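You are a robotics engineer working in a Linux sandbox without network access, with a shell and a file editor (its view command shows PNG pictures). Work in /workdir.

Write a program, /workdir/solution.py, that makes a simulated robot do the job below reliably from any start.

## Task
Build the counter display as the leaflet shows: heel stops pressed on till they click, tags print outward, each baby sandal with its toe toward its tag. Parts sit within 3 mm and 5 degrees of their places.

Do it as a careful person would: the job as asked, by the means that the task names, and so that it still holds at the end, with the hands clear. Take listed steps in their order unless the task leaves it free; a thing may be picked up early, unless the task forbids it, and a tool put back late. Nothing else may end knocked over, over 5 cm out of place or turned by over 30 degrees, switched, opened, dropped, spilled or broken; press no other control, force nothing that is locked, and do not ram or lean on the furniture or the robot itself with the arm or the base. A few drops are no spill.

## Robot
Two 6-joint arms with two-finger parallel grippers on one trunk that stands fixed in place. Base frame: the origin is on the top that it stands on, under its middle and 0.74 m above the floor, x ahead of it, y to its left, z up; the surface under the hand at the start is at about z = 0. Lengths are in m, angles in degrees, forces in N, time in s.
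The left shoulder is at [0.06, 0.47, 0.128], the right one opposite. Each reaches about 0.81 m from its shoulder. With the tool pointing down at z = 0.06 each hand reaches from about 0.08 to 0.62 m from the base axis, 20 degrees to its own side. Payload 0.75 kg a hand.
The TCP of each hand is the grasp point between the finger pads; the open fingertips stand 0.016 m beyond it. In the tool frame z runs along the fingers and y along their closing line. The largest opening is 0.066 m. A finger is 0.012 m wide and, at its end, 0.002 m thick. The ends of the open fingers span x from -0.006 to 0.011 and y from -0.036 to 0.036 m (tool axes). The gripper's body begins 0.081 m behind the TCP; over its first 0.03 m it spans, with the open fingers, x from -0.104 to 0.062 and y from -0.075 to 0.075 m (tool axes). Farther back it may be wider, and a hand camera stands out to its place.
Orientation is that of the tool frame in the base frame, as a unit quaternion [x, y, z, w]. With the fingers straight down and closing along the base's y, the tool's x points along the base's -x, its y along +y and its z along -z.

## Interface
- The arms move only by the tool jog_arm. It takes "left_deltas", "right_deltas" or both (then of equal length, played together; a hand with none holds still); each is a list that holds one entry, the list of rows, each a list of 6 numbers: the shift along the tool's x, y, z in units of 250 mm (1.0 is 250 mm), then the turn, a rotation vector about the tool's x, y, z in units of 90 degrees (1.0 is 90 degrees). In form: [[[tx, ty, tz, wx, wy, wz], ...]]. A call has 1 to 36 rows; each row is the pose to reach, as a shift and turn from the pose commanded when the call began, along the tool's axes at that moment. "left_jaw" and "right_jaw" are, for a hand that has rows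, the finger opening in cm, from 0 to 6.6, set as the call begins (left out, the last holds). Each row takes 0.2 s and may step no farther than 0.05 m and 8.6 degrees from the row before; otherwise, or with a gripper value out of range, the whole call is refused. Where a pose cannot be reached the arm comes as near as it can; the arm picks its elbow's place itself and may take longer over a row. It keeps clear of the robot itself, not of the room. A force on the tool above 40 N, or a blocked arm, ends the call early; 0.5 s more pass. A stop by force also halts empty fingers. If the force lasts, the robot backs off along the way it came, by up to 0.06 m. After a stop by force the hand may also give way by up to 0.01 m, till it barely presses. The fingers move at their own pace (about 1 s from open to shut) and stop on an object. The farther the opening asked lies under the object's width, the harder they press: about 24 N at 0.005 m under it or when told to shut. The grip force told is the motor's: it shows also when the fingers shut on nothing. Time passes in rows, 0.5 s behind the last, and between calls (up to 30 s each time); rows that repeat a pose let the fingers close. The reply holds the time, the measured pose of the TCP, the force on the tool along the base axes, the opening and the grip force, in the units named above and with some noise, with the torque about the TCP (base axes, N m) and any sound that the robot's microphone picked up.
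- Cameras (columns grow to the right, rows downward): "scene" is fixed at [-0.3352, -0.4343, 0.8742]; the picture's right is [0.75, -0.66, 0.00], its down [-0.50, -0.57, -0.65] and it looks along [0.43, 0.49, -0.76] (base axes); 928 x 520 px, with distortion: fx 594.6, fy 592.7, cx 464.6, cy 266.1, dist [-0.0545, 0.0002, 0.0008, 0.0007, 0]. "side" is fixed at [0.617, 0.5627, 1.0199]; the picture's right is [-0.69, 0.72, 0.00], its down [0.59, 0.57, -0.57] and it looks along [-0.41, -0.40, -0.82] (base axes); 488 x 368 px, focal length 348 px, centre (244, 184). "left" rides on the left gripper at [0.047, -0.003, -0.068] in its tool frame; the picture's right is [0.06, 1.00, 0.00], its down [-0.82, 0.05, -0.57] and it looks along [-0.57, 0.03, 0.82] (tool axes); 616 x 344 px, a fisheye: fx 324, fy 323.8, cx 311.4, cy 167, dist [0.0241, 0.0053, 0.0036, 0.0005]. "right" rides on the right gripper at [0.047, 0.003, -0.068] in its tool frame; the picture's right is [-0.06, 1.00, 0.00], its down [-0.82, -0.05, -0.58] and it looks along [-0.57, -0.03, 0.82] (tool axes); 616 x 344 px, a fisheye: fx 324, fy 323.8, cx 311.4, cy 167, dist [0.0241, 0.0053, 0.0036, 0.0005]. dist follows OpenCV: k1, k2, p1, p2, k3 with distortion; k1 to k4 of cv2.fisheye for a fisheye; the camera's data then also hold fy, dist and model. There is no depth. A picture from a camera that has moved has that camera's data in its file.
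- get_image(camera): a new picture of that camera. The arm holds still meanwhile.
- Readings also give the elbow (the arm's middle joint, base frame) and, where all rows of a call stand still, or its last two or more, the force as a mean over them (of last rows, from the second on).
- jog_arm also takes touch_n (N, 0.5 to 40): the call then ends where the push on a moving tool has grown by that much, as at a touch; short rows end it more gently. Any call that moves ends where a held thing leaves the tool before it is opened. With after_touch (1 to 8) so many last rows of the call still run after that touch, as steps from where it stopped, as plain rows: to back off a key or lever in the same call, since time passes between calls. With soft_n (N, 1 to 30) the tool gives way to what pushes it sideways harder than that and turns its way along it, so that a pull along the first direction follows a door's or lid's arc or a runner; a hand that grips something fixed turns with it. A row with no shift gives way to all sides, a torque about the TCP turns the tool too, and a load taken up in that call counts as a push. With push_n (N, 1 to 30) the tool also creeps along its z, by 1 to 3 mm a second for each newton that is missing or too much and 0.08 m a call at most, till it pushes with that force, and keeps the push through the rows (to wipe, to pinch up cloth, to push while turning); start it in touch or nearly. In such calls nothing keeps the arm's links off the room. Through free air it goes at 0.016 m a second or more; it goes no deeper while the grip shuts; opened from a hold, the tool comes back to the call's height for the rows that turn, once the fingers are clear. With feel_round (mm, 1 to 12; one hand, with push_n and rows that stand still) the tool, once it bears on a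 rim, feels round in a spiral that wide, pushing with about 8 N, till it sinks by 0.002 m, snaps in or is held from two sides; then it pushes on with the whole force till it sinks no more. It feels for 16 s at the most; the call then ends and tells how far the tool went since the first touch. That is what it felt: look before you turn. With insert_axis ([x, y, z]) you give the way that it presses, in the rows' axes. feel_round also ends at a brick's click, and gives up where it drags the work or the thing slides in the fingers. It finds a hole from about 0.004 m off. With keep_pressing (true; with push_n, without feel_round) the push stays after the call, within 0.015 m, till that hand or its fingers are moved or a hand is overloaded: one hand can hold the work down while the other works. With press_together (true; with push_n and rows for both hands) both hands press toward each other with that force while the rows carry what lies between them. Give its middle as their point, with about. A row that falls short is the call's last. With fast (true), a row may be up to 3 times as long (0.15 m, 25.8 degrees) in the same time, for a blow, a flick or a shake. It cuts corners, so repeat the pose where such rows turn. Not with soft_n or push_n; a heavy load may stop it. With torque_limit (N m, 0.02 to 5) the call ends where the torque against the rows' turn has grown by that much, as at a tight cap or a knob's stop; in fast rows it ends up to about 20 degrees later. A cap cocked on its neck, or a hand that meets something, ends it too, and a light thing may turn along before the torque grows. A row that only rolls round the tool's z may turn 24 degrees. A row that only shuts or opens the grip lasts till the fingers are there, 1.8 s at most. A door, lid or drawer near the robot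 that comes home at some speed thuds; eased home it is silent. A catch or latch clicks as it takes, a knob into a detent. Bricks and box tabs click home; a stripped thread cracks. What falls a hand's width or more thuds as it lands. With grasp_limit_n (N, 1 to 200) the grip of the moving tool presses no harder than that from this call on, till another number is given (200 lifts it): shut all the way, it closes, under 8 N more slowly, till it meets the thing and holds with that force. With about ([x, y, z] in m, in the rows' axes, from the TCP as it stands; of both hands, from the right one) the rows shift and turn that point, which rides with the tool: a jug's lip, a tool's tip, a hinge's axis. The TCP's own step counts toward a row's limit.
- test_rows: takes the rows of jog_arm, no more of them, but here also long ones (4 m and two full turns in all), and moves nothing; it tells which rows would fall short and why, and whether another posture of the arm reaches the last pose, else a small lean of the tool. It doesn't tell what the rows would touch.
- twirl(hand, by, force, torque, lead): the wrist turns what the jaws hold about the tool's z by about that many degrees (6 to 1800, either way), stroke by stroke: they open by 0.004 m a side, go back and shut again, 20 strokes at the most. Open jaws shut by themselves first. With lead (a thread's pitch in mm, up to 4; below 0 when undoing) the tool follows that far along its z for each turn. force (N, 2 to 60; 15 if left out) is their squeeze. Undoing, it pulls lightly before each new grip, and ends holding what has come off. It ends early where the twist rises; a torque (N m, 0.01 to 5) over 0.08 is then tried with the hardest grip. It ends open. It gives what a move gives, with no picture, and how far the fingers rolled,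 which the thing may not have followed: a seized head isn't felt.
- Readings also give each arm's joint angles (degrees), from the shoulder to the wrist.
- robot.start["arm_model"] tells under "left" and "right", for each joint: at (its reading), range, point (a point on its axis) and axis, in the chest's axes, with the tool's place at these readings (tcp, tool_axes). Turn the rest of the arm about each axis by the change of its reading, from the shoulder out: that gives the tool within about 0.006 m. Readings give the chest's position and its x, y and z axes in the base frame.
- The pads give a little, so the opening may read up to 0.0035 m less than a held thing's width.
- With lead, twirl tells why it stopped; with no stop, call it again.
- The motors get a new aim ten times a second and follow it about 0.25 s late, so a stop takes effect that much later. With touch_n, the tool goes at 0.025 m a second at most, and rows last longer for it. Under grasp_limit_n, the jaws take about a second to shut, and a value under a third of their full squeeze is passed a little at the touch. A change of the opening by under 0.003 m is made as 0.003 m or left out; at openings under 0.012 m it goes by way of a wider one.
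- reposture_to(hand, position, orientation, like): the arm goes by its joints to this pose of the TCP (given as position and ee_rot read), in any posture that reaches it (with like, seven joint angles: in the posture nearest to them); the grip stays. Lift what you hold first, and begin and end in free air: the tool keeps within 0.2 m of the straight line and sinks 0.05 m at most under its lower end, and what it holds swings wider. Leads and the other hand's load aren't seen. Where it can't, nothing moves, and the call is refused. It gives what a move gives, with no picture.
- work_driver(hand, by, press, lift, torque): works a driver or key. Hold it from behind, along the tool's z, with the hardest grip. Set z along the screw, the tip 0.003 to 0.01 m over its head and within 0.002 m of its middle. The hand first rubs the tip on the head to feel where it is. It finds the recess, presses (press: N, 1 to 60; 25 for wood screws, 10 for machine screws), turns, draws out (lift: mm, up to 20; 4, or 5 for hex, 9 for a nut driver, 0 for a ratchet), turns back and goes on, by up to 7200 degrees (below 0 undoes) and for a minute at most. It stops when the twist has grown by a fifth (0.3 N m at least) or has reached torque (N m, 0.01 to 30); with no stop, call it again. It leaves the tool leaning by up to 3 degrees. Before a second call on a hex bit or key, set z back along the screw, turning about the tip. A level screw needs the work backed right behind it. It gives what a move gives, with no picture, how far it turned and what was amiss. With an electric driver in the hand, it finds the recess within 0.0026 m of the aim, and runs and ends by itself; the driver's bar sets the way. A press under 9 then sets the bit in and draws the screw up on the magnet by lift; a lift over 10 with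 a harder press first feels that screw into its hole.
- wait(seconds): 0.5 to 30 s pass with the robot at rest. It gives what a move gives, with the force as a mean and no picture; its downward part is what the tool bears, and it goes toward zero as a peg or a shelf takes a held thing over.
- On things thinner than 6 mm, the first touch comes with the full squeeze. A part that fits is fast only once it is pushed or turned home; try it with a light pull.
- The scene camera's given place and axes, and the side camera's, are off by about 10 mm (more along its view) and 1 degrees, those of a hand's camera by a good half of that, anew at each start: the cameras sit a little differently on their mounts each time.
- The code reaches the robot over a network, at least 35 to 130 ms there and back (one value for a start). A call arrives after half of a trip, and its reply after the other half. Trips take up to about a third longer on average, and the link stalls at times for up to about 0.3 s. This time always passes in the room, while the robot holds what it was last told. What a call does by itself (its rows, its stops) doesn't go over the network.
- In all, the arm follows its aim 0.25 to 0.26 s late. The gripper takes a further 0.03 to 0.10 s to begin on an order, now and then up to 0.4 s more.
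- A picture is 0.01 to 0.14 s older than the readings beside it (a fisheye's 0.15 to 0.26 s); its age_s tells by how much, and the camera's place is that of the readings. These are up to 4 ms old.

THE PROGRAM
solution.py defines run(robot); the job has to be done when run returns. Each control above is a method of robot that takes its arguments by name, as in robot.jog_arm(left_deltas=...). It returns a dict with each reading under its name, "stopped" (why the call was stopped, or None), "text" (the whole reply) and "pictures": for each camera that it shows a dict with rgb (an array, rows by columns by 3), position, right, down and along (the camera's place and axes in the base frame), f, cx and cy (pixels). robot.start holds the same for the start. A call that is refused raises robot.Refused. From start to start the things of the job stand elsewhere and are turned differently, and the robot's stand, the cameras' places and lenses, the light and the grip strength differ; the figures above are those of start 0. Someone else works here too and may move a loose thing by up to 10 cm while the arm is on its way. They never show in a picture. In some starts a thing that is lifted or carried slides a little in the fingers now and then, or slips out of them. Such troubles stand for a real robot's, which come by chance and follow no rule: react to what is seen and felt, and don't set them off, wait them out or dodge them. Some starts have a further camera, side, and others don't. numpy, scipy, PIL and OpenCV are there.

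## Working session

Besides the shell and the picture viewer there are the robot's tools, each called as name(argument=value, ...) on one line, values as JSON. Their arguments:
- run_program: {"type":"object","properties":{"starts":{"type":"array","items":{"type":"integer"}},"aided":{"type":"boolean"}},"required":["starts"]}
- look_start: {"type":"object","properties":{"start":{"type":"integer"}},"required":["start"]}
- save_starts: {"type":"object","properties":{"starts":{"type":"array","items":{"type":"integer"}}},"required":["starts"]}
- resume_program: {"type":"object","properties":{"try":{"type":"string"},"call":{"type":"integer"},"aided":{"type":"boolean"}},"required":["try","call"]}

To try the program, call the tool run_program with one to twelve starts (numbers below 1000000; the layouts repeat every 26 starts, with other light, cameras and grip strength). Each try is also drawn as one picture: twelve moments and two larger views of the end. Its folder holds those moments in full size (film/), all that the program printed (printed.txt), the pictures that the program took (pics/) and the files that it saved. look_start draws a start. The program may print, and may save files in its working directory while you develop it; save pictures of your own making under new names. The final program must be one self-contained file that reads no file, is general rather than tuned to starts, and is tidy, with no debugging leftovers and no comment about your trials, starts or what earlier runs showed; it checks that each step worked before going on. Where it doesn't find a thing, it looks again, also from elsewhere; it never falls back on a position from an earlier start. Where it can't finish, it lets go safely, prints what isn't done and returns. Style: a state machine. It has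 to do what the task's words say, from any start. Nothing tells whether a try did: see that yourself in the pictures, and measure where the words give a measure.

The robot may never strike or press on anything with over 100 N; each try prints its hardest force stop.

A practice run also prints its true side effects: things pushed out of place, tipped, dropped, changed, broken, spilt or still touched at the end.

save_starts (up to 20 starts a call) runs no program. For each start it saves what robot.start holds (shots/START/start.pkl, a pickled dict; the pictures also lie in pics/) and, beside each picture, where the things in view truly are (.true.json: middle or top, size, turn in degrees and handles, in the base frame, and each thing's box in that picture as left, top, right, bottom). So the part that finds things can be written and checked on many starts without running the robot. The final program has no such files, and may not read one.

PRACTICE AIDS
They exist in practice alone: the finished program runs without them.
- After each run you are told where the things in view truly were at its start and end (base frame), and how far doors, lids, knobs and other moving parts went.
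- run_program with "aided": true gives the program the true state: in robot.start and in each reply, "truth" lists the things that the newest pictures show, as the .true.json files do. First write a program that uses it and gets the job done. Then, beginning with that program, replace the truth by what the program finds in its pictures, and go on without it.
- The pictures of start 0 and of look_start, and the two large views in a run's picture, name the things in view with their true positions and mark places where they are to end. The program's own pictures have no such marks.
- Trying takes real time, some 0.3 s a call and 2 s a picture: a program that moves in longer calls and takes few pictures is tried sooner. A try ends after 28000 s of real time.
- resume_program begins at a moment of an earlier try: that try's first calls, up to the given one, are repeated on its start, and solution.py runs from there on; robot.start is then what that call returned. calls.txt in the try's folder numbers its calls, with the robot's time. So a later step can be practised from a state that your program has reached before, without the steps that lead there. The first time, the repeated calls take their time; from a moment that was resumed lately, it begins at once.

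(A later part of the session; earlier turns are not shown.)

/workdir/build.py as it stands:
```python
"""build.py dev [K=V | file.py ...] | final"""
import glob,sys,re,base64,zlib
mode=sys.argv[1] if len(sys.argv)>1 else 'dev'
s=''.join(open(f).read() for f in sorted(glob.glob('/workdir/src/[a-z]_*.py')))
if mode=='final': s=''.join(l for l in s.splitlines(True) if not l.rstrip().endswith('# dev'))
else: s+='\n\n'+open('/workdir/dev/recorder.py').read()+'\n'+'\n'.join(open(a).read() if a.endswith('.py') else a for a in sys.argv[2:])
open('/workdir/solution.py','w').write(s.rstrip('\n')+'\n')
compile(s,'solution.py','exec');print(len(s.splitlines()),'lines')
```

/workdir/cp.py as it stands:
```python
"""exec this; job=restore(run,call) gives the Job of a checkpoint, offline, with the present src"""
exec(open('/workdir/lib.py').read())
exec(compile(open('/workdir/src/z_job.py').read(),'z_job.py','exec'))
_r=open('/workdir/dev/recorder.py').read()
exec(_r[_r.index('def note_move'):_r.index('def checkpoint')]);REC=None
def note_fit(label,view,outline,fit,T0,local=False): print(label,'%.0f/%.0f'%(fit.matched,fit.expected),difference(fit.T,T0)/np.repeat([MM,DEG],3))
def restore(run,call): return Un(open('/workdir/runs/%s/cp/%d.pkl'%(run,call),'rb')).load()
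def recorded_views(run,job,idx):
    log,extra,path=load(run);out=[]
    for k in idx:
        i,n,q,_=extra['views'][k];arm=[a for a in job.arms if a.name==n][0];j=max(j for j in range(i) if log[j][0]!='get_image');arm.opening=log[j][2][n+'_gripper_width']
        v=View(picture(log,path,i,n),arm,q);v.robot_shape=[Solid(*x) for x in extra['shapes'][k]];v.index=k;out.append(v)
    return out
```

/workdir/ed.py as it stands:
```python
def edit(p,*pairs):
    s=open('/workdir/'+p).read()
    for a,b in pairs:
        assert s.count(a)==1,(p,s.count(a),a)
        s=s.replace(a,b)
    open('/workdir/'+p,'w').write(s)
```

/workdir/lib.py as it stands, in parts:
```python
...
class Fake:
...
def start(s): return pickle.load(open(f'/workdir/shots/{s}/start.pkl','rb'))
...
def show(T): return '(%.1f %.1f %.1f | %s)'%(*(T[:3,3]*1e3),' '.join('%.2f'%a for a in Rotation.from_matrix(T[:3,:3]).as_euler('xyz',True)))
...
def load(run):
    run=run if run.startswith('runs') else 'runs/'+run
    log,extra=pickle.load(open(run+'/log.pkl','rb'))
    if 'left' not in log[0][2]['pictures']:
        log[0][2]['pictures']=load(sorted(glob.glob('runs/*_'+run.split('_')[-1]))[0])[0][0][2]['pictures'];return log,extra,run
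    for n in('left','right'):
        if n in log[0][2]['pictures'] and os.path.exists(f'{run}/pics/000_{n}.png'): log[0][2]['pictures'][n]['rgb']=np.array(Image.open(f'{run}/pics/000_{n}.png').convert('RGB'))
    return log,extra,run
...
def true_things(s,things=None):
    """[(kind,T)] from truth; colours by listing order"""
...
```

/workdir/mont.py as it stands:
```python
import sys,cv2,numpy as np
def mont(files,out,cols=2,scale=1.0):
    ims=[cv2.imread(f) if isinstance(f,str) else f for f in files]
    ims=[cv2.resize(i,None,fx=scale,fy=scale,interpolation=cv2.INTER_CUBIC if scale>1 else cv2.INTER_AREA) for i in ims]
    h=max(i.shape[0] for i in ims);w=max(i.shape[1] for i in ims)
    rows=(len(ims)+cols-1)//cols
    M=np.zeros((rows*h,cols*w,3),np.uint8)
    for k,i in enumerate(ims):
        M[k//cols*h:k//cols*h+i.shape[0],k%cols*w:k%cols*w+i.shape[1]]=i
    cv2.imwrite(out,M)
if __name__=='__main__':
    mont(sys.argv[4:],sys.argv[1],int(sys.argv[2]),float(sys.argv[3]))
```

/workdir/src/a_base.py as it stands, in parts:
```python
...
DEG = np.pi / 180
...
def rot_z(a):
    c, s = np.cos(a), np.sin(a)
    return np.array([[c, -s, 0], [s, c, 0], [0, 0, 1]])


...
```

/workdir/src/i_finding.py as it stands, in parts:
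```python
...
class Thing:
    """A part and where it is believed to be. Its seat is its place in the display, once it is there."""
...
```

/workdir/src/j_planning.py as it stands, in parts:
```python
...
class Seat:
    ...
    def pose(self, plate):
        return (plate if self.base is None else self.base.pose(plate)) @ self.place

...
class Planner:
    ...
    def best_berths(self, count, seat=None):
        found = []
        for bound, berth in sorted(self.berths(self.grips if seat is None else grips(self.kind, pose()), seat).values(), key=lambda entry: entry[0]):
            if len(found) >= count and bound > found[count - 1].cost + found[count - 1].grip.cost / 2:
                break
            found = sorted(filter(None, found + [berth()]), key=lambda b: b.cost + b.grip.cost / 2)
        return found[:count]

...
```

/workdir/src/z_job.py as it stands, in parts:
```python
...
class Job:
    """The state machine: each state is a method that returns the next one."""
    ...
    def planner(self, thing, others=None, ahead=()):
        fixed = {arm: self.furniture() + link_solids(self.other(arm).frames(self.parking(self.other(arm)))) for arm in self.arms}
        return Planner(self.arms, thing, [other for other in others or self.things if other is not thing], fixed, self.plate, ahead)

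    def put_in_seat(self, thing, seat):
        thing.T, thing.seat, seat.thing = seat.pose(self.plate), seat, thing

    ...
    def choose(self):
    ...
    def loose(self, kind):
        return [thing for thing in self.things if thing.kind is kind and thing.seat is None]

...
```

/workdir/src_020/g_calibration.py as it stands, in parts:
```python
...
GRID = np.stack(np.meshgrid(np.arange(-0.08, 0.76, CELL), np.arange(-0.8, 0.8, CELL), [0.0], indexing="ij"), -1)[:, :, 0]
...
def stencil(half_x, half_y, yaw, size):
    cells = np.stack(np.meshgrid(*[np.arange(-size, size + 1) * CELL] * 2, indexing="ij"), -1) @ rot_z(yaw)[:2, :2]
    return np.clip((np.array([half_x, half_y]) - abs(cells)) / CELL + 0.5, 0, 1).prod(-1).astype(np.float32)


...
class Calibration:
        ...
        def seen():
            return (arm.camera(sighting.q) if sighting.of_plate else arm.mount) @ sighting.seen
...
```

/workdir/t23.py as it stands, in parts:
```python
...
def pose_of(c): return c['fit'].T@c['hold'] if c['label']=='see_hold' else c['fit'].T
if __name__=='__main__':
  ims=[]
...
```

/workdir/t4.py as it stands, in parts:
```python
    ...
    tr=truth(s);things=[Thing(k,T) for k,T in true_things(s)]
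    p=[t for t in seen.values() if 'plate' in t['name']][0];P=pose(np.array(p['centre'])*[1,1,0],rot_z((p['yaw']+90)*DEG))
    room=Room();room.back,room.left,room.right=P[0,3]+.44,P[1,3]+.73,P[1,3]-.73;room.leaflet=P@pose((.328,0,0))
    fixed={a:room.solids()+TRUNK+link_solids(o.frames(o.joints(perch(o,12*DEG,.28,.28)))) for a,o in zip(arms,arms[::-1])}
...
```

```bash
cd /workdir && cat > t26.py <<'E'
exec(open('lib.py').read())
out={}
for s in range(26):
    p=start(s)['pictures']['scene'];rgb=np.asarray(p['rgb'],np.float32)
    R=np.c_[p['right'],p['down'],p['along']];K=np.array([[p['f'],0,p['cx']],[0,p.get('fy',p['f']),p['cy']],[0,0,1]])
    pts=(GRID.reshape(-1,3)+Z*.024-p['position'])@R
    uv=cv2.projectPoints(pts,np.zeros(3),np.zeros(3),K,np.array(p.get('dist',[0]*5),float))[0].reshape(GRID.shape[:2]+(2,)).astype(np.float32)
    top=cv2.remap(rgb,uv[...,0],uv[...,1],cv2.INTER_LINEAR);L=np.log(top.mean(-1)+8).astype(np.float32)
    zone=(GRID[...,0]>.15)&(GRID[...,0]<.42)&(abs(GRID[...,1])<.25);b=np.clip(1+3*(L-np.percentile(L[zone],85)),0,1).astype(np.float32)
    best=[]
    for yaw in np.arange(-20,21,5)*DEG:
        inner=stencil(.11,.125,yaw,55);ring=stencil(.14,.155,yaw,55)-stencil(.12,.135,yaw,55)
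        sc=(cv2.filter2D(b,-1,inner/inner.sum())-cv2.filter2D(b,-1,ring/ring.sum()))*zone;at=np.unravel_index(np.argmax(sc),sc.shape);best.append((sc[at],GRID[at],yaw))
    sc,c,yaw=max(best,key=lambda e:e[0]);out[s]=pose(c,rot_z(yaw));print(s,'%.2f'%sc,show(out[s]),end='; ')
pickle.dump(out,open('plates.pkl','wb'))
E
python3 t26.py; for r in runs/0{09,1,2}*; do grep -h "stock" $r/notes.txt 2>/dev/null | head -1 | sed "s|.*plate|$r|"; done
```

```text
0 0.82 (280.0 120.0 0.0 | 0.00 0.00 0.00); 1 0.48 (240.0 128.0 0.0 | 0.00 0.00 0.00); 2 0.91 (312.0 -92.0 0.0 | 0.00 0.00 0.00); 3 0.57 (324.0 32.0 0.0 | 0.00 0.00 0.00); 4 0.84 (300.0 0.0 0.0 | 0.00 0.00 0.00); 5 0.86 (316.0 32.0 0.0 | 0.00 0.00 0.00); 6 0.29 (368.0 -128.0 0.0 | 0.00 0.00 20.00); 7 0.79 (316.0 92.0 0.0 | 0.00 0.00 0.00); 8 0.67 (300.0 44.0 0.0 | 0.00 0.00 0.00); 9 0.82 (272.0 -16.0 0.0 | 0.00 0.00 0.00); 10 0.59 (320.0 96.0 0.0 | 0.00 0.00 0.00); 11 0.40 (312.0 0.0 0.0 | 0.00 0.00 5.00); 12 0.71 (324.0 -72.0 0.0 | 0.00 0.00 -5.00); 13 0.51 (292.0 96.0 0.0 | 0.00 0.00 0.00); 14 0.79 (300.0 104.0 0.0 | 0.00 0.00 0.00); 15 0.65 (296.0 -104.0 0.0 | 0.00 0.00 0.00); 16 0.77 (284.0 4.0 0.0 | 0.00 0.00 0.00); 17 0.52 (300.0 12.0 0.0 | 0.00 0.00 0.00); 18 0.75 (284.0 88.0 0.0 | 0.00 0.00 0.00); 19 0.69 (320.0 132.0 0.0 | 0.00 0.00 0.00); 20 0.76 (312.0 -120.0 0.0 | 0.00 0.00 0.00); 21 0.88 (256.0 -16.0 0.0 | 0.00 0.00 0.00); 22 0.44 (292.0 116.0 0.0 | 0.00 0.00 -5.00); 23 0.41 (152.0 -236.0 0.0 | 0.00 0.00 -20.00); 24 0.88 (276.0 4.0 0.0 | 0.00 0.00 0.00); 25 0.91 (316.0 -108.0 0.0 | 0.00 0.00 0.00); runs/012_start12 (299.1 -99.7 0.0 | 0.0 0.0 -0.1) 34
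runs/012_start21 (256.2 2.3 -0.1 | 0.0 -0.0 0.3) 34
runs/016_start0 (301.3 98.5 -0.1 | 0.0 -0.0 -0.1) 34
runs/016_start21 (256.3 2.2 -0.1 | 0.0 -0.0 0.3) 34
runs/019_start5 (304.8 52.0 -0.0 | -0.0 0.0 0.7) 34
runs/019_start6 (303.5 95.5 -0.2 | 0.0 -0.0 -0.3) 34
runs/020_start108 (304.5 -3.3 -0.0 | -0.0 -0.0 -0.0) 34
runs/020_start110 (303.6 95.4 -0.2 | 0.0 -0.0 -0.3) 34
runs/020_start111 (306.7 103.1 0.0 | -0.0 -0.0 0.7) 34
runs/020_start113 (301.6 -0.0 -0.0 | 0.0 -0.0 0.5) 34
```

```bash
cd /workdir && python3 - <<'E'
from ed import edit
edit('t4.py',("""    p=[t for t in seen.values() if 'plate' in t['name']][0];P=pose(np.array(p['centre'])*[1,1,0],rot_z((p['yaw']+90)*DEG))
""","""    c=pickle.load(open('plates.pkl','rb'))[s][:3,3];c={6:(.3,.1),23:(.3,0),3:(.3,.05)}.get(s,c);P=pose((.255 if c[0]<.27 else .303,np.clip(round(c[1]/.05)*.05,-.1,.1),0))
"""))
E
(python3 t4.py $(seq 0 12) > v/p1.txt 2>&1 & python3 t4.py $(seq 13 25) > v/p2.txt 2>&1; wait); cat v/p1.txt v/p2.txt
```

```text
0 (303.0 100.0  0 12s relays 6 ~ta2:r46(11+0)
1 (255.0 100.0  0 10s relays 4 FAIL green sandal in the right column (164.0 -52.0 0.0 | 0.00 0.00 8.00) pick 0 place 1
2 (303.0 -100.0 0 5s relays 2 
3 (303.0 50.0 0 0 17s relays 5 FAIL medium post in the middle column (586.0 263.0 0.0 | 0.00 0.00 -4.00) pick 0 place 1 FAIL green tag in the right column (465.0 10.0 0.0 | 0.00 0.00 8.00) pick 0 place 1
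4 (303.0 0.0 0. 0 8s relays 4 ~ta2:r38(5+0)
5 (303.0 50.0 0 0 9s relays 4 
6 (303.0 100.0  0 8s relays 4 
7 (303.0 100.0  0 10s relays 5 
8 (303.0 50.0 0 0 10s relays 4 FAIL green tag in the right column (475.0 28.0 0.0 | 0.00 0.00 -125.00) pick 0 place 1 FAIL green sandal in the right column (265.0 -136.0 0.0 | 0.00 0.00 6.00) pick 0 place 1
9 (303.0 0.0 0. 0 9s relays 4 FAIL heel stop in the left column (462.0 -9.0 0.0 | 0.00 0.00 68.00) pick 0 place 1
10 (303.0 100.0  0 9s relays 4 FAIL green sandal in the right column (260.0 -92.0 0.0 | 0.00 0.00 -3.00) pick 0 place 1
11 (303.0 0.0 0. 0 9s relays 4 
12 (303.0 -50.0  0 3s relays 0 FAIL shelf in the right column (334.0 101.0 0.0 | 0.00 0.00 -4.00) pick 0 place 1
13 (303.0 100.0  0 8s relays 4 
14 (303.0 100.0  0 9s relays 4 
15 (303.0 -100.0 0 5s relays 1 FAIL heel stop in the left column (458.0 -155.0 0.0 | 0.00 0.00 134.00) pick 0 place 1 FAIL green sandal in the right column (395.0 -289.0 0.0 | 0.00 0.00 16.00) pick 0 place 1
16 (303.0 0.0 0. 0 7s relays 3 
17 (303.0 0.0 0. 0 10s relays 4 
18 (303.0 100.0  0 10s relays 5 
19 (303.0 100.0  0 10s relays 5 FAIL red tag in the left column (639.0 -104.0 0.0 | 0.00 0.00 104.00) pick 0 place 1
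20 (303.0 -100.0 0 3s relays 1 
21 (255.0 0.0 0. 0 3s relays 1 
22 (303.0 100.0  0 8s relays 4 
23 (303.0 0.0 0. 0 6s relays 2 
24 (303.0 0.0 0. 0 8s relays 3 
25 (303.0 -100.0 0 8s relays 3 
```

```bash
cd /workdir && cat > t4.py <<'E'
"""offline planning over the true layouts, through Job.choose"""
exec(open('cp.py').read())
def checkpoint(job): pass
def tilt(b): return round(np.degrees(np.arccos(min(1,-(b.part@b.grip.T)[2,2]))))
def setup(s):
    job=Job(Fake(start(s)));job.things=[Thing(k,T) for k,T in true_things(s)]
    c=pickle.load(open('plates.pkl','rb'))[s][:3,3];c={6:(.3,.1),23:(.3,0),3:(.3,.05),12:(.3,-.1)}.get(s,c);job.plate=P=pose((.255 if c[0]<.27 else .303,np.clip(round(c[1]/.05)*.05,-.1,.1),0))
    room=job.room;room.back,room.left,room.right=P[0,3]+.44,P[1,3]+.73,P[1,3]-.73;room.leaflet=P@pose((.328,0,0))
    for t in job.things: t.evidence=9
    return job
if __name__=='__main__':
  for s in map(int,sys.argv[1:]):
    job=setup(s);out=[];t0=time.time();n=0
    def fill(seat):
        t=(job.loose(seat.kind) or [None])[0]
        if t is None:
            t=Thing(seat.kind,seat.pose(job.plate));b=job.planner(t).best_berths(1,seat);job.things.append(t)
            if not b or b[0].cost>5: out.append('SEAT %s %s'%(seat.name,b and b[0].cost))
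        else: out.append('FAIL %s %s pick %d'%(seat.name,show(t.T),len(job.planner(t).best_berths(1))))
        job.put_in_seat(t,seat);t.has_clicked=True
    for _ in range(60):
        try: st=job.choose()
        except Trouble: fill(job.seat);continue
        if st==job.inspect: break
        m=job.move;n+=m.seat is None
        if max(m.pick.cost,m.place.cost)>4.5: out.append('%s%s%d:%s%d(%.0f+%.0f)'%('' if m.seat else '~',job.seat.kind.family[:2],job.seat.column,m.pick.arm.name[0],tilt(m.pick),m.pick.cost,m.place.cost))
        m.thing.T=m.place.part
        if m.seat: job.put_in_seat(m.thing,m.seat);m.thing.has_clicked=True
    print(s,show(job.plate)[:13],'%.0fs'%(time.time()-t0),'relays',n,' '.join(out),flush=True)
E
(python3 t4.py 0 1 3 8 9 > v/p1.txt 2>&1 & python3 t4.py 10 12 15 19 > v/p2.txt 2>&1; wait); cat v/p1.txt v/p2.txt
```

```text
0 (303.0 100.0  10s relays 6 
1 (255.0 100.0  9s relays 4 FAIL green sandal in the right column (164.0 -52.0 0.0 | 0.00 0.00 8.00) pick 0
3 (303.0 50.0 0 15s relays 6 FAIL medium post in the middle column (586.0 263.0 0.0 | 0.00 0.00 -4.00) pick 0
8 (303.0 50.0 0 10s relays 6 
9 (303.0 0.0 0. 10s relays 5 
10 (303.0 100.0  10s relays 5 
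12 (303.0 -100.0 5s relays 2 
15 (303.0 -100.0 5s relays 3 
19 (303.0 100.0  10s relays 5 FAIL red tag in the left column (639.0 -104.0 0.0 | 0.00 0.00 104.00) pick 0
```

```bash
cd /workdir && python3 mont.py v/a.png 2 1 shots/1/pics/000_scene.png shots/3/pics/000_scene.png shots/19/pics/000_scene.png shots/23/pics/000_scene.png; python3 - <<'E'
exec(open('lib.py').read())
for r in ('009_start1',):
    log,extra,_=load(r);print(show(extra['plate']),extra.get('leaflet') is not None and show(extra['leaflet']))
E
```

```text
(258.1 151.9 0.1 | 0.00 0.01 0.41) False
```

View /workdir/v/a.png

```text
The path /workdir/v/a.png does not exist. Please provide a valid path.
```

```bash
cd /workdir && python3 mont.py v/a.png 2 1 shots/1/pics/000_scene.png shots/3/pics/000_scene.png shots/19/pics/000_scene.png shots/23/pics/000_scene.png; ls v
```

```text
a.png
o1
o2
p1.txt
p2.txt
panel.npy
s1.png
s2.png
sandal.pkl
sight.pkl
```

View /workdir/v/a.png

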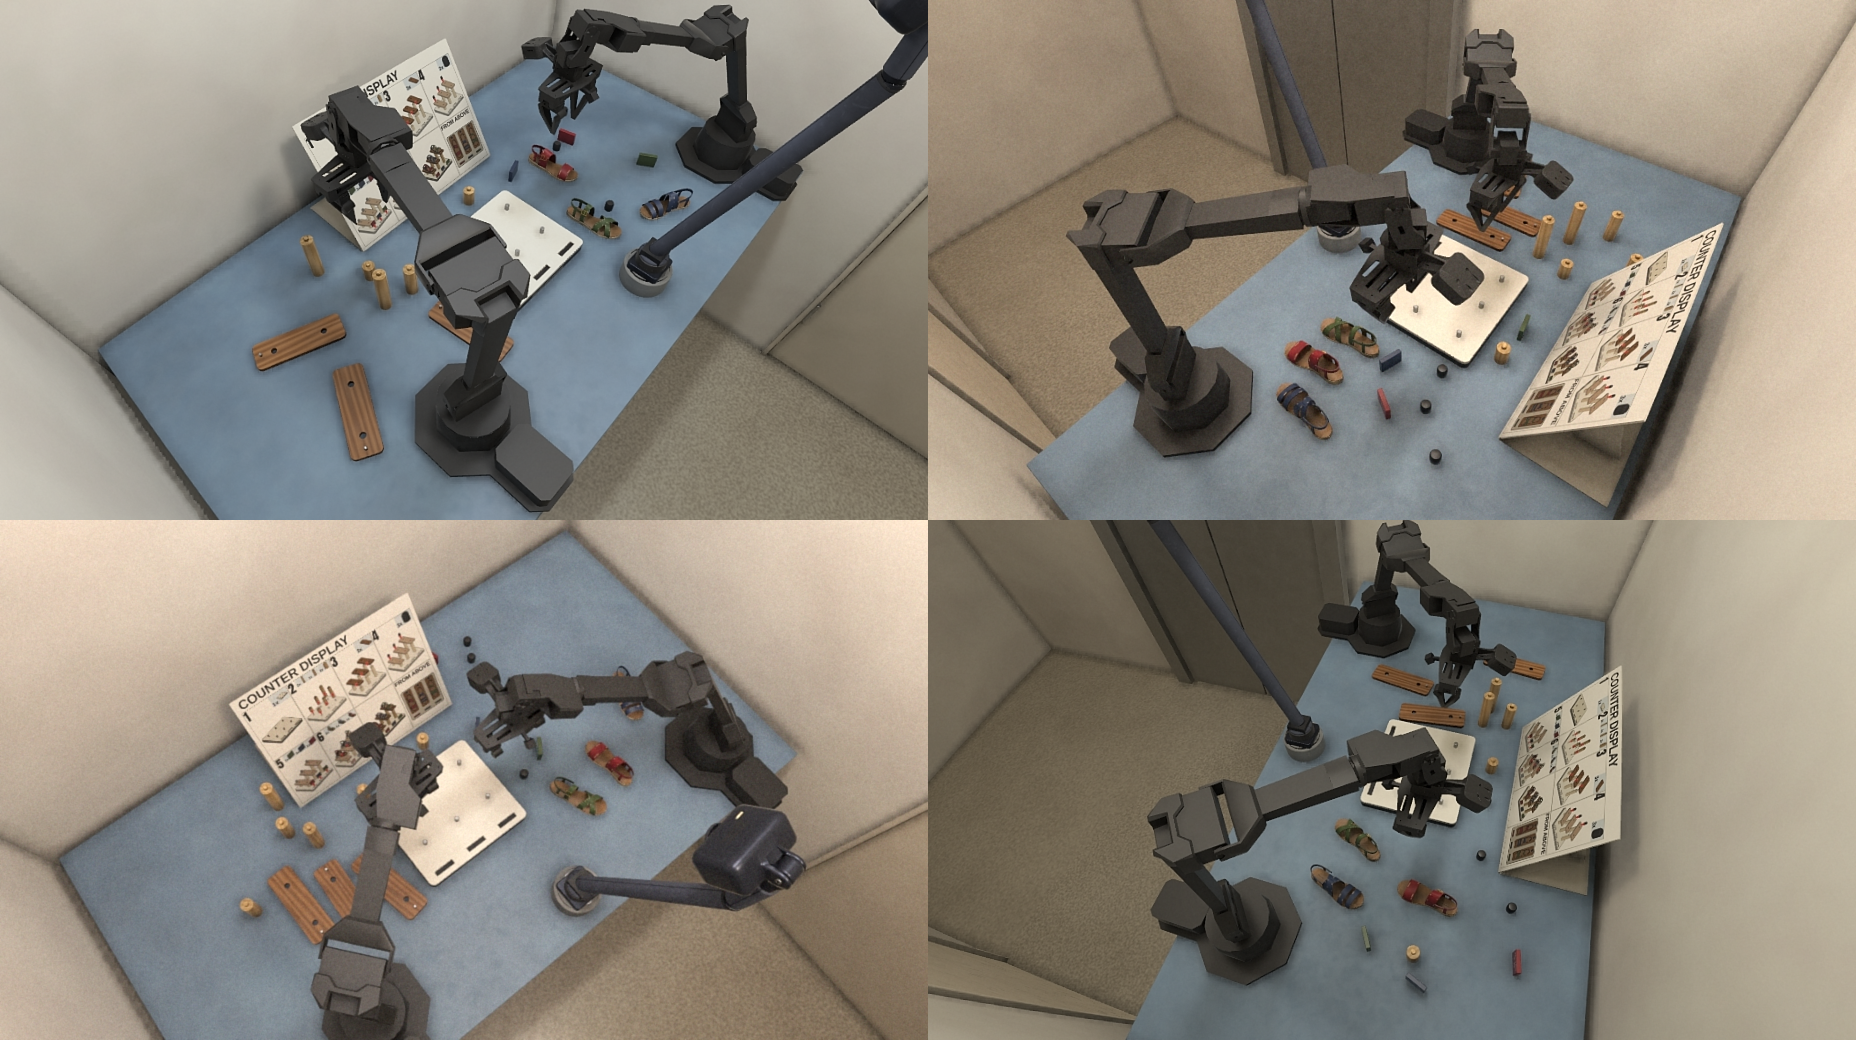

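```bash
cd /workdir && python3 build.py dev && cp -r src src_022
```

```text
2381 lines
```

run_program(starts=[107,123,105,112])

```text
start 107: the program ran to its end; ended at 1282 s after 839 calls; force stops 0; side effects: none; picture: runs/022_start107/film.png
truly, at the start (base frame, m): short post middle [0.46, -0.068, 0.024], turned -39.0 degrees; short post middle [0.469, 0.199, 0.024], turned -31.0 degrees; display shelf middle [0.239, 0.203, 0.009], turned -87.0 degrees; article tag middle [0.343, -0.279, 0.017], turned 147.0 degrees; baby sandal middle [0.183, -0.286, 0.028], turned -88.0 degrees; medium post middle [0.586, 0.263, 0.042], turned -94.0 degrees; medium post middle [0.508, 0.371, 0.042], turned 94.0 degrees; display shelf middle [0.279, 0.293, 0.009], turned -89.0 degrees; article tag middle [0.3, -0.202, 0.017], turned -109.0 degrees; baby sandal middle [0.235, -0.367, 0.024], turned -99.0 degrees; tall post middle [0.436, 0.305, 0.059], turned -111.0 degrees; tall post middle [0.399, 0.223, 0.059], turned -74.0 degrees; display shelf middle [0.224, 0.447, 0.009], turned -166.0 degrees; article tag middle [0.465, 0.01, 0.017], turned -82.0 degrees; baby sandal middle [0.201, -0.203, 0.027], turned -88.0 degrees; heel stop middle [0.388, -0.161, 0.011], turned -106.0 degrees
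truly, at the end (base frame, m): short post middle [0.375, 0.085, 0.048], turned -19.0 degrees; short post middle [0.275, 0.086, 0.048], turned -30.0 degrees; display shelf middle [0.326, 0.0, 0.108], turned -89.0 degrees; article tag middle [0.208, 0.085, 0.033], turned -90.0 degrees; baby sandal middle [0.317, 0.085, 0.101], turned -90.0 degrees; medium post middle [0.275, 0.0, 0.066], turned 11.0 degrees; medium post middle [0.376, 0.0, 0.066], turned 83.0 degrees; display shelf middle [0.325, 0.086, 0.073], turned -90.0 degrees; article tag middle [0.208, 0.001, 0.033], turned -90.0 degrees; baby sandal middle [0.316, 0.0, 0.132], turned -90.0 degrees; tall post middle [0.275, -0.085, 0.083], turned -158.0 degrees; tall post middle [0.376, -0.085, 0.083], turned -94.0 degrees; display shelf middle [0.326, -0.085, 0.143], turned -90.0 degrees; article tag middle [0.208, -0.086, 0.033], turned -90.0 degrees; baby sandal middle [0.318, -0.085, 0.17], turned -90.0 degrees; heel stop middle [0.401, -0.085, 0.154], turned -121.0 degrees
Trouble: the left arm was stopped: out of reach.
Trouble: the left arm was stopped: out of reach.
The heel stop in the right column sits badly and is placed again.
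The red sandal in the left column sits badly and is placed again.
The display is built.

start 123: the program ran to its end; ended at 1397 s after 871 calls; force stops 0; side effects: none; picture: runs/022_start123/film.png
truly, at the start (base frame, m): short post middle [0.45, 0.22, 0.024], turned -10.0 degrees; short post middle [0.47, 0.045, 0.024], turned 7.0 degrees; display shelf middle [0.256, 0.296, 0.009], turned 101.0 degrees; article tag middle [0.639, -0.104, 0.017], turned 14.0 degrees; baby sandal middle [0.175, -0.259, 0.028], turned 92.0 degrees; medium post middle [0.48, 0.4, 0.042], turned 6.0 degrees; medium post middle [0.38, 0.548, 0.042], turned 100.0 degrees; display shelf middle [0.285, 0.385, 0.009], turned -92.0 degrees; article tag middle [0.421, -0.073, 0.017], turned 140.0 degrees; baby sandal middle [0.277, -0.41, 0.024], turned -112.0 degrees; tall post middle [0.422, 0.362, 0.059], turned -106.0 degrees; tall post middle [0.548, 0.384, 0.059], turned -79.0 degrees; display shelf middle [0.333, 0.466, 0.009], turned 92.0 degrees; article tag middle [0.296, -0.152, 0.017], turned 144.0 degrees; baby sandal middle [0.156, -0.148, 0.027], turned -66.0 degrees; heel stop middle [0.62, -0.203, 0.011], turned -21.0 degrees
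truly, at the end (base frame, m): short post middle [0.275, 0.185, 0.048], turned -30.0 degrees; short post middle [0.375, 0.185, 0.048], turned 1.0 degrees; display shelf middle [0.326, 0.015, 0.143], turned -89.0 degrees; article tag middle [0.208, 0.184, 0.033], turned -90.0 degrees; baby sandal middle [0.318, 0.185, 0.101], turned -90.0 degrees; medium post middle [0.275, 0.1, 0.066], turned -162.0 degrees; medium post middle [0.375, 0.1, 0.066], turned 40.0 degrees; display shelf middle [0.325, 0.186, 0.073], turned -90.0 degrees; article tag middle [0.208, 0.099, 0.033], turned -90.0 degrees; baby sandal middle [0.317, 0.1, 0.132], turned -90.0 degrees; tall post middle [0.376, 0.015, 0.083], turned -138.0 degrees; tall post middle [0.275, 0.015, 0.083], turned 22.0 degrees; display shelf middle [0.326, 0.1, 0.108], turned -90.0 degrees; article tag middle [0.208, 0.014, 0.033], turned -90.0 degrees; baby sandal middle [0.318, 0.016, 0.17], turned -90.0 degrees; heel stop middle [0.401, 0.1, 0.119], turned 84.0 degrees
Trouble: the left arm was stopped: stopped in row 5 (left hand): the held thing left the tool; the commanded pose is now the measured one.
The red sandal in the left column sits badly and is placed again.
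The display is built.

start 105: the program ran to its end; ended at 1038 s after 672 calls; force stops 0; side effects: none; picture: runs/022_start105/film.png
truly, at the start (base frame, m): short post middle [0.424, 0.391, 0.024], turned -152.0 degrees; short post middle [0.418, 0.091, 0.024], turned 90.0 degrees; display shelf middle [0.22, 0.602, 0.009], turned 62.0 degrees; article tag middle [0.377, -0.237, 0.017], turned 12.0 degrees; baby sandal middle [0.341, -0.131, 0.028], turned -82.0 degrees; medium post middle [0.437, 0.225, 0.042], turned -145.0 degrees; medium post middle [0.336, 0.354, 0.042], turned 61.0 degrees; display shelf middle [0.184, 0.341, 0.009], turned -84.0 degrees; article tag middle [0.397, -0.046, 0.017], turned 110.0 degrees; baby sandal middle [0.068, -0.209, 0.024], turned 152.0 degrees; tall post middle [0.349, 0.417, 0.059], turned -55.0 degrees; tall post middle [0.515, 0.46, 0.059], turned -69.0 degrees; display shelf middle [0.406, 0.59, 0.009], turned -21.0 degrees; article tag middle [0.179, -0.306, 0.017], turned 30.0 degrees; baby sandal middle [0.164, -0.052, 0.027], turned -82.0 degrees; heel stop middle [0.449, -0.325, 0.011], turned -79.0 degrees
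truly, at the end (base frame, m): short post middle [0.225, 0.235, 0.048], turned -144.0 degrees; short post middle [0.325, 0.236, 0.048], turned 99.0 degrees; display shelf middle [0.424, 0.014, 0.013], turned 143.0 degrees; article tag middle [0.158, 0.234, 0.033], turned -90.0 degrees; baby sandal middle [0.341, -0.131, 0.028], turned -82.0 degrees; medium post middle [0.325, 0.15, 0.066], turned -130.0 degrees; medium post middle [0.225, 0.15, 0.066], turned 47.0 degrees; display shelf middle [0.275, 0.15, 0.108], turned -91.0 degrees; article tag middle [0.43, -0.07, 0.005], turned 79.0 degrees; baby sandal middle [0.068, -0.209, 0.024], turned 152.0 degrees; tall post middle [0.225, 0.065, 0.083], turned -114.0 degrees; tall post middle [0.325, 0.065, 0.083], turned -129.0 degrees; display shelf middle [0.275, 0.235, 0.073], turned -90.0 degrees; article tag middle [0.172, -0.3, 0.017], turned 31.0 degrees; baby sandal middle [0.164, -0.052, 0.027], turned -82.0 degrees; heel stop middle [0.35, 0.149, 0.119], turned 34.0 degrees
Trouble: the blue tag is not where it was.
Trouble: the right arm finds no way there.
Trouble: the right arm finds no way there.
Trouble: there is no way to carry the green tag.
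Trouble: there is no way to carry the green tag.
Trouble: there is no way to carry the green tag.
Trouble: there is no way to carry the green tag.
Trouble: there is no way to carry the green tag.
Trouble: there is no way to carry the green tag.
Trouble: there is no way to carry the green tag.
Trouble: there is no way to carry the green tag.
Trouble: there is no way to carry the green tag.
Trouble: there is no way to carry the green tag.
Trouble: there is no way to carry the green tag.
Trouble: there is no way to carry the green tag.
Trouble: there is no way to carry the green tag.
Trouble: there is no way to carry the green tag.
Not done: blue tag in the middle column; green tag in the right column; red sandal in the left column; blue sandal in the middle column; green sandal in the right column.

start 112: the program ran to its end; ended at 3848 s after 1843 calls; force stops 0; side effects: none; picture: runs/022_start112/film.png
truly, at the start (base frame, m): short post middle [0.42, -0.114, 0.024], turned -178.0 degrees; short post middle [0.584, -0.271, 0.024], turned 13.0 degrees; display shelf middle [0.261, 0.274, 0.009], turned -84.0 degrees; article tag middle [0.336, -0.308, 0.017], turned -148.0 degrees; baby sandal middle [0.248, -0.23, 0.028], turned -97.0 degrees; medium post middle [0.294, 0.357, 0.042], turned -142.0 degrees; medium post middle [0.41, 0.461, 0.042], turned 58.0 degrees; display shelf middle [0.191, 0.416, 0.009], turned 178.0 degrees; article tag middle [0.511, -0.351, 0.017], turned -10.0 degrees; baby sandal middle [0.212, -0.408, 0.024], turned 177.0 degrees; tall post middle [0.421, 0.265, 0.059], turned -69.0 degrees; tall post middle [0.536, 0.298, 0.059], turned -63.0 degrees; display shelf middle [0.627, 0.385, 0.009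], turned -7.0 degrees; article tag middle [0.475, 0.028, 0.017], turned 145.0 degrees; baby sandal middle [0.265, -0.136, 0.027], turned -84.0 degrees; heel stop middle [0.509, -0.299, 0.011], turned -73.0 degrees
truly, at the end (base frame, m): short post middle [0.375, 0.135, 0.048], turned 100.0 degrees; short post middle [0.275, 0.135, 0.048], turned 63.0 degrees; display shelf middle [0.325, 0.134, 0.073], turned -90.0 degrees; article tag middle [0.336, -0.308, 0.017], turned -148.0 degrees; baby sandal middle [0.248, -0.23, 0.028], turned -97.0 degrees; medium post middle [0.275, 0.05, 0.066], turned -172.0 degrees; medium post middle [0.375, 0.05, 0.066], turned 18.0 degrees; display shelf middle [0.191, 0.416, 0.009], turned 178.0 degrees; article tag middle [0.511, -0.351, 0.017], turned -10.0 degrees; baby sandal middle [0.212, -0.408, 0.024], turned 177.0 degrees; tall post middle [0.375, -0.035, 0.083], turned -97.0 degrees; tall post middle [0.276, -0.035, 0.083], turned -101.0 degrees; display shelf middle [0.325, 0.049, 0.108], turned -90.0 degrees; article tag middle [0.568, 0.536, 0.017], turned -76.0 degrees; baby sandal middle [0.105, -0.145, 0.027], turned -16.0 degrees; heel stop middle [0.509, -0.299, 0.011], turned -73.0 degrees
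Trouble: the tall post is not where it was.
Trouble: the left arm was stopped: out of reach.
Trouble: the left arm was stopped: out of reach.
Trouble: the left arm was stopped: out of reach.
Trouble: the left arm was stopped: out of reach.
Trouble: the left arm was stopped: out of reach.
Trouble: the left arm was stopped: out of reach.
Trouble: the left arm was stopped: out of reach.
Trouble: the left arm was stopped: out of reach.
Trouble: the left arm was stopped: out of reach.
Trouble: the left arm was stopped: out of reach.
Trouble: the left arm was stopped: out of reach.
Trouble: the left arm was stopped: out of reach.
Trouble: the left arm was stopped: out of reach.
Trouble: the left arm was stopped: out of reach.
Trouble: the left arm was stopped: out of reach.
Not done: shelf in the right column; heel stop in the left column; heel stop in the middle column; heel stop in the right column; red tag in the left column; blue tag in the middle column; green tag in the right column; red sandal in the left column; blue sandal in the middle column; green sandal in the right column.
```

```bash
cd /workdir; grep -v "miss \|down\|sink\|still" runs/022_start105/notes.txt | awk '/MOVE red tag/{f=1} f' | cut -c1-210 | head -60
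```

```text
500 t780 MOVE red tag (383.8 -234.6 -0.5 | -0.0 0.0 102.6) -> relay (76.0 76.0 0.0 | 0.0 0.0 -90.0) right tilt 0 0 open 23 cost 0.0 2.4
503 t786   confirm v97 39/42 [ 0.3 -0.   1.   0.  -0.  -0.3]
508 t793   grip 0.0077 28.0 [-1.5 -0.9 -0.9]
511 t796   hold + 25 v98 26/27 [-0.7  0.1  0.3  0.2  0.   0.2]
515 t808   hold + 26 v99 24/25 [-0.4  0.   0.  -0.1  1.   0.1]
518 t812   set [-0.1 -0.1 -0.1  0.4 -0.1 -0.4] [-1.1, -4.5, 3.1] 27.7
522 t817   confirm v100 41/42 [ 0.6 -0.3  0.6  0.1  0.  -0.7]
522 t817 MOVE red tag (76.6 75.7 0.6 | -0.0 0.1 -90.7) -> red tag in the left column left tilt 10 10 open 58 cost 0.1 0.2
523 t821   ! jog_arm None heard: thud
527 t831   confirm v101 42/42 [ 0.5 -0.4 -0.5  0.   0.   0.6]
532 t838   grip 0.0428 27.8 [ 0.2  1.9 -3. ]
535 t841   hold + 26 v102 26/26 [-0.2 -0.   0.5 -0.2 -0.1  0.2]
538 t848   hold + 25 v103 26/26 [-0.   0.  -0.  -0.   0.2  0. ]
538 t848   seat v103 74/76 [ 0.3  0.2  0.2  0.  -0.   0. ]
543 t856   set [ 0.8 -0.9 -0.  -0.1 -0.3 -0. ] [0.5, -2.4, 7.2] 28.2
547 t861   seat v104 62/62 [ 0.2  0.4  0.2 -0.  -0.   0.1]
547 t861   verify red tag v104 27/31 [ 0.4 -0.8  0.4 -0.1  0.6 -0.1]
547 t861 MOVE blue tag (402.2 -43.2 0.5 | -0.0 0.0 -159.8) -> relay (208.0 -128.0 0.0 | 0.0 0.0 -60.0) right tilt 0 0 open 23 cost 0.4 0.0
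551 t872   confirm v105 12/42 [ 2.7  1.   0.7  0.  -0.  -1.2]
551 t872 TROUBLE the blue tag is not where it was
563 t892   plate v106 38/38 [-0.1  0.4  0.1  0.   0.   0.1]
563 t892 found [('blue tag', '(452.5 -69.5 4.8 | -4.0 -90.0 -6.3)')]
563 t892 MOVE green tag (186.7 -304.6 -0.3 | -0.0 0.1 119.9) -> green tag in the right column right tilt 30 30 open 58 cost 1.6 1.2
563 t892 TROUBLE the right arm finds no way there
574 t913   plate v109 111/112 [ 0.3 -0.2  0.3  0.1 -0.  -0.1]
574 t913 MOVE green tag (186.7 -304.6 -0.3 | -0.0 0.1 119.9) -> green tag in the right column right tilt 30 30 open 58 cost 1.6 1.2
574 t913 TROUBLE the right arm finds no way there
588 t935   plate v114 37/39 [-0.7 -0.5 -0.   0.1 -0.   0.1]
588 t935 MOVE green tag (186.7 -304.6 -0.3 | -0.0 0.1 119.9) -> green tag in the right column right tilt 30 30 open 58 cost 1.6 1.2
591 t944   confirm v116 37/42 [-0.1  0.1  1.1  0.1  0.   0.8]
596 t951   grip 0.0428 27.9 [-0.3 -0.6 -1.5]
599 t954   hold + 28 v117 27/28 [ 0.1  0.  -0.2 -0.  -0.1  0. ]
599 t954 TROUBLE there is no way to carry the green tag
603 t958   hold + 27 v118 27/28 [ 0.1  0.  -0.1  0.1 -0.2 -0.1]
603 t958 TROUBLE there is no way to carry the green tag
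607 t963   hold + 24 v119 24/28 [ 0.4  0.1 -0.3  0.  -1.2  0. ]
607 t963 TROUBLE there is no way to carry the green tag
611 t967   hold + 27 v120 27/28 [-0.4 -0.   0.4  0.1  0.8  0. ]
611 t967 TROUBLE there is no way to carry the green tag
615 t972   hold + 28 v121 26/28 [-0.2 -0.1  0.1 -0.1  0.6  0.1]
615 t972 TROUBLE there is no way to carry the green tag
618 t974   hold + 28 v122 28/28 [-0.  -0.   0.  -0.   0.2  0. ]
618 t974 TROUBLE there is no way to carry the green tag
621 t977   hold + 28 v123 28/28 [ 0.   0.1  0.   0.1 -0.  -0.1]
621 t977 TROUBLE there is no way to carry the green tag
624 t980   hold + 27 v124 27/28 [-0.   0.   0.   0.   0.2 -0. ]
624 t980 TROUBLE there is no way to carry the green tag
627 t983   hold + 27 v125 27/28 [ 0.  -0.  -0.  -0.  -0.1  0. ]
627 t983 TROUBLE there is no way to carry the green tag
630 t985   hold + 26 v126 25/28 [-0.   0.   0.   0.   0.1  0. ]
630 t985 TROUBLE there is no way to carry the green tag
633 t988   hold + 27 v127 27/28 [-0.  0.  0.  0.  0. -0.]
633 t988 TROUBLE there is no way to carry the green tag
636 t991   hold + 25 v128 25/28 [-0.1  0.   0.1 -0.   0.1  0. ]
636 t991 TROUBLE there is no way to carry the green tag
639 t994   hold + 27 v129 26/28 [ 0.2 -0.  -0.1  0.1 -0.3 -0. ]
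639 t994 TROUBLE there is no way to carry the green tag
642 t996   hold + 27 v130 27/28 [ 0.7 -0.1 -0.7  0.  -1.3  0. ]
642 t996 TROUBLE there is no way to carry the green tag
672 t1038 END cpu 91
```

```bash
cd /workdir && grep "MOVE\|TROUBLE\|gone\|found\|STUDY\|!" runs/022_start112/notes.txt | cut -c1-210 | head -40
```

```text
107 t189 MOVE green tag (479.3 36.6 0.5 | -0.0 0.0 -124.6) -> relay (568.0 544.0 0.0 | 0.0 0.0 15.0) left tilt 15 15 open 23 cost 0.0 0.3
130 t241 MOVE green sandal (270.5 -130.9 -0.5 | 0.0 0.1 6.5) -> relay (112.0 -140.0 0.0 | 0.0 0.0 75.0) right tilt 0 0 open 49 cost 0.1 0.0
152 t277 MOVE short post (426.4 -106.7 0.9 | -0.0 0.0 6.7) -> short post in the left column right tilt 45 45 open 40 cost 1.0 0.0
179 t317 MOVE short post (592.8 -261.7 0.4 | -0.0 -0.0 -6.1) -> short post in the left column right tilt 30 30 open 40 cost 0.0 0.0
205 t355 MOVE medium post (409.4 467.8 0.8 | 0.1 -0.0 -19.3) -> medium post in the middle column left tilt 0 0 open 40 cost 0.0 0.0
234 t399 MOVE medium post (294.4 362.8 0.1 | 0.0 0.0 0.4) -> medium post in the middle column left tilt 0 0 open 40 cost 0.0 0.0
257 t430 MOVE tall post (422.2 271.7 -0.2 | -0.0 -0.1 -2.6) -> tall post in the right column left tilt 30 30 open 40 cost 0.1 0.0
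260 t435 TROUBLE the tall post is not where it was
270 t448 found [('tall post', '(422.0 271.4 -0.7 | 0.0 0.0 -0.6)')]
270 t448 MOVE tall post (422.0 271.4 -0.7 | 0.0 0.0 -0.6) -> tall post in the right column left tilt 30 30 open 40 cost 0.0 0.0
294 t483 MOVE tall post (536.9 306.5 -0.2 | 0.1 -0.1 8.3) -> tall post in the right column left tilt 15 15 open 40 cost 0.0 0.0
322 t523 MOVE shelf (262.8 278.5 0.3 | -0.0 -0.0 7.0) -> shelf in the left column left tilt 0 0 open 66 cost 0.1 0.1
346 t553 MOVE shelf (626.8 393.7 0.4 | -0.0 0.1 83.2) -> shelf in the middle column left tilt 0 0 open 66 cost 0.8 0.1
368 t585 MOVE shelf (190.7 420.6 0.2 | 0.0 0.1 -91.3) -> relay (64.0 148.0 0.0 | 0.0 0.0 135.0) left tilt 30 30 open 66 cost 0.3 1.0
369 t590 TROUBLE the left arm was stopped: out of reach
396 t626 gone green sandal (111.9 -139.9 -0.1 | 0.0 0.0 74.7)
396 t626 found []
396 t626 found []
396 t626 found []
396 t626 found []
396 t626 found []
423 t680 found []
423 t680 found []
423 t680 found []
423 t680 found []
423 t680 found []
449 t745 found []
449 t745 found []
449 t745 found []
449 t745 found []
449 t745 found []
475 t812 found [('green sandal', '(112.0 -141.0 -0.8 | 0.0 -0.0 75.2)')]
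475 t812 MOVE shelf (190.7 420.6 0.2 | 0.0 0.1 -91.3) -> relay (64.0 148.0 0.0 | 0.0 0.0 135.0) left tilt 30 30 open 66 cost 0.3 1.0
477 t825 TROUBLE the left arm was stopped: out of reach
506 t864 gone green sandal (112.0 -141.0 -0.8 | 0.0 -0.0 75.2)
506 t864 found []
506 t864 found []
506 t864 found []
506 t864 found []
506 t864 found []
```

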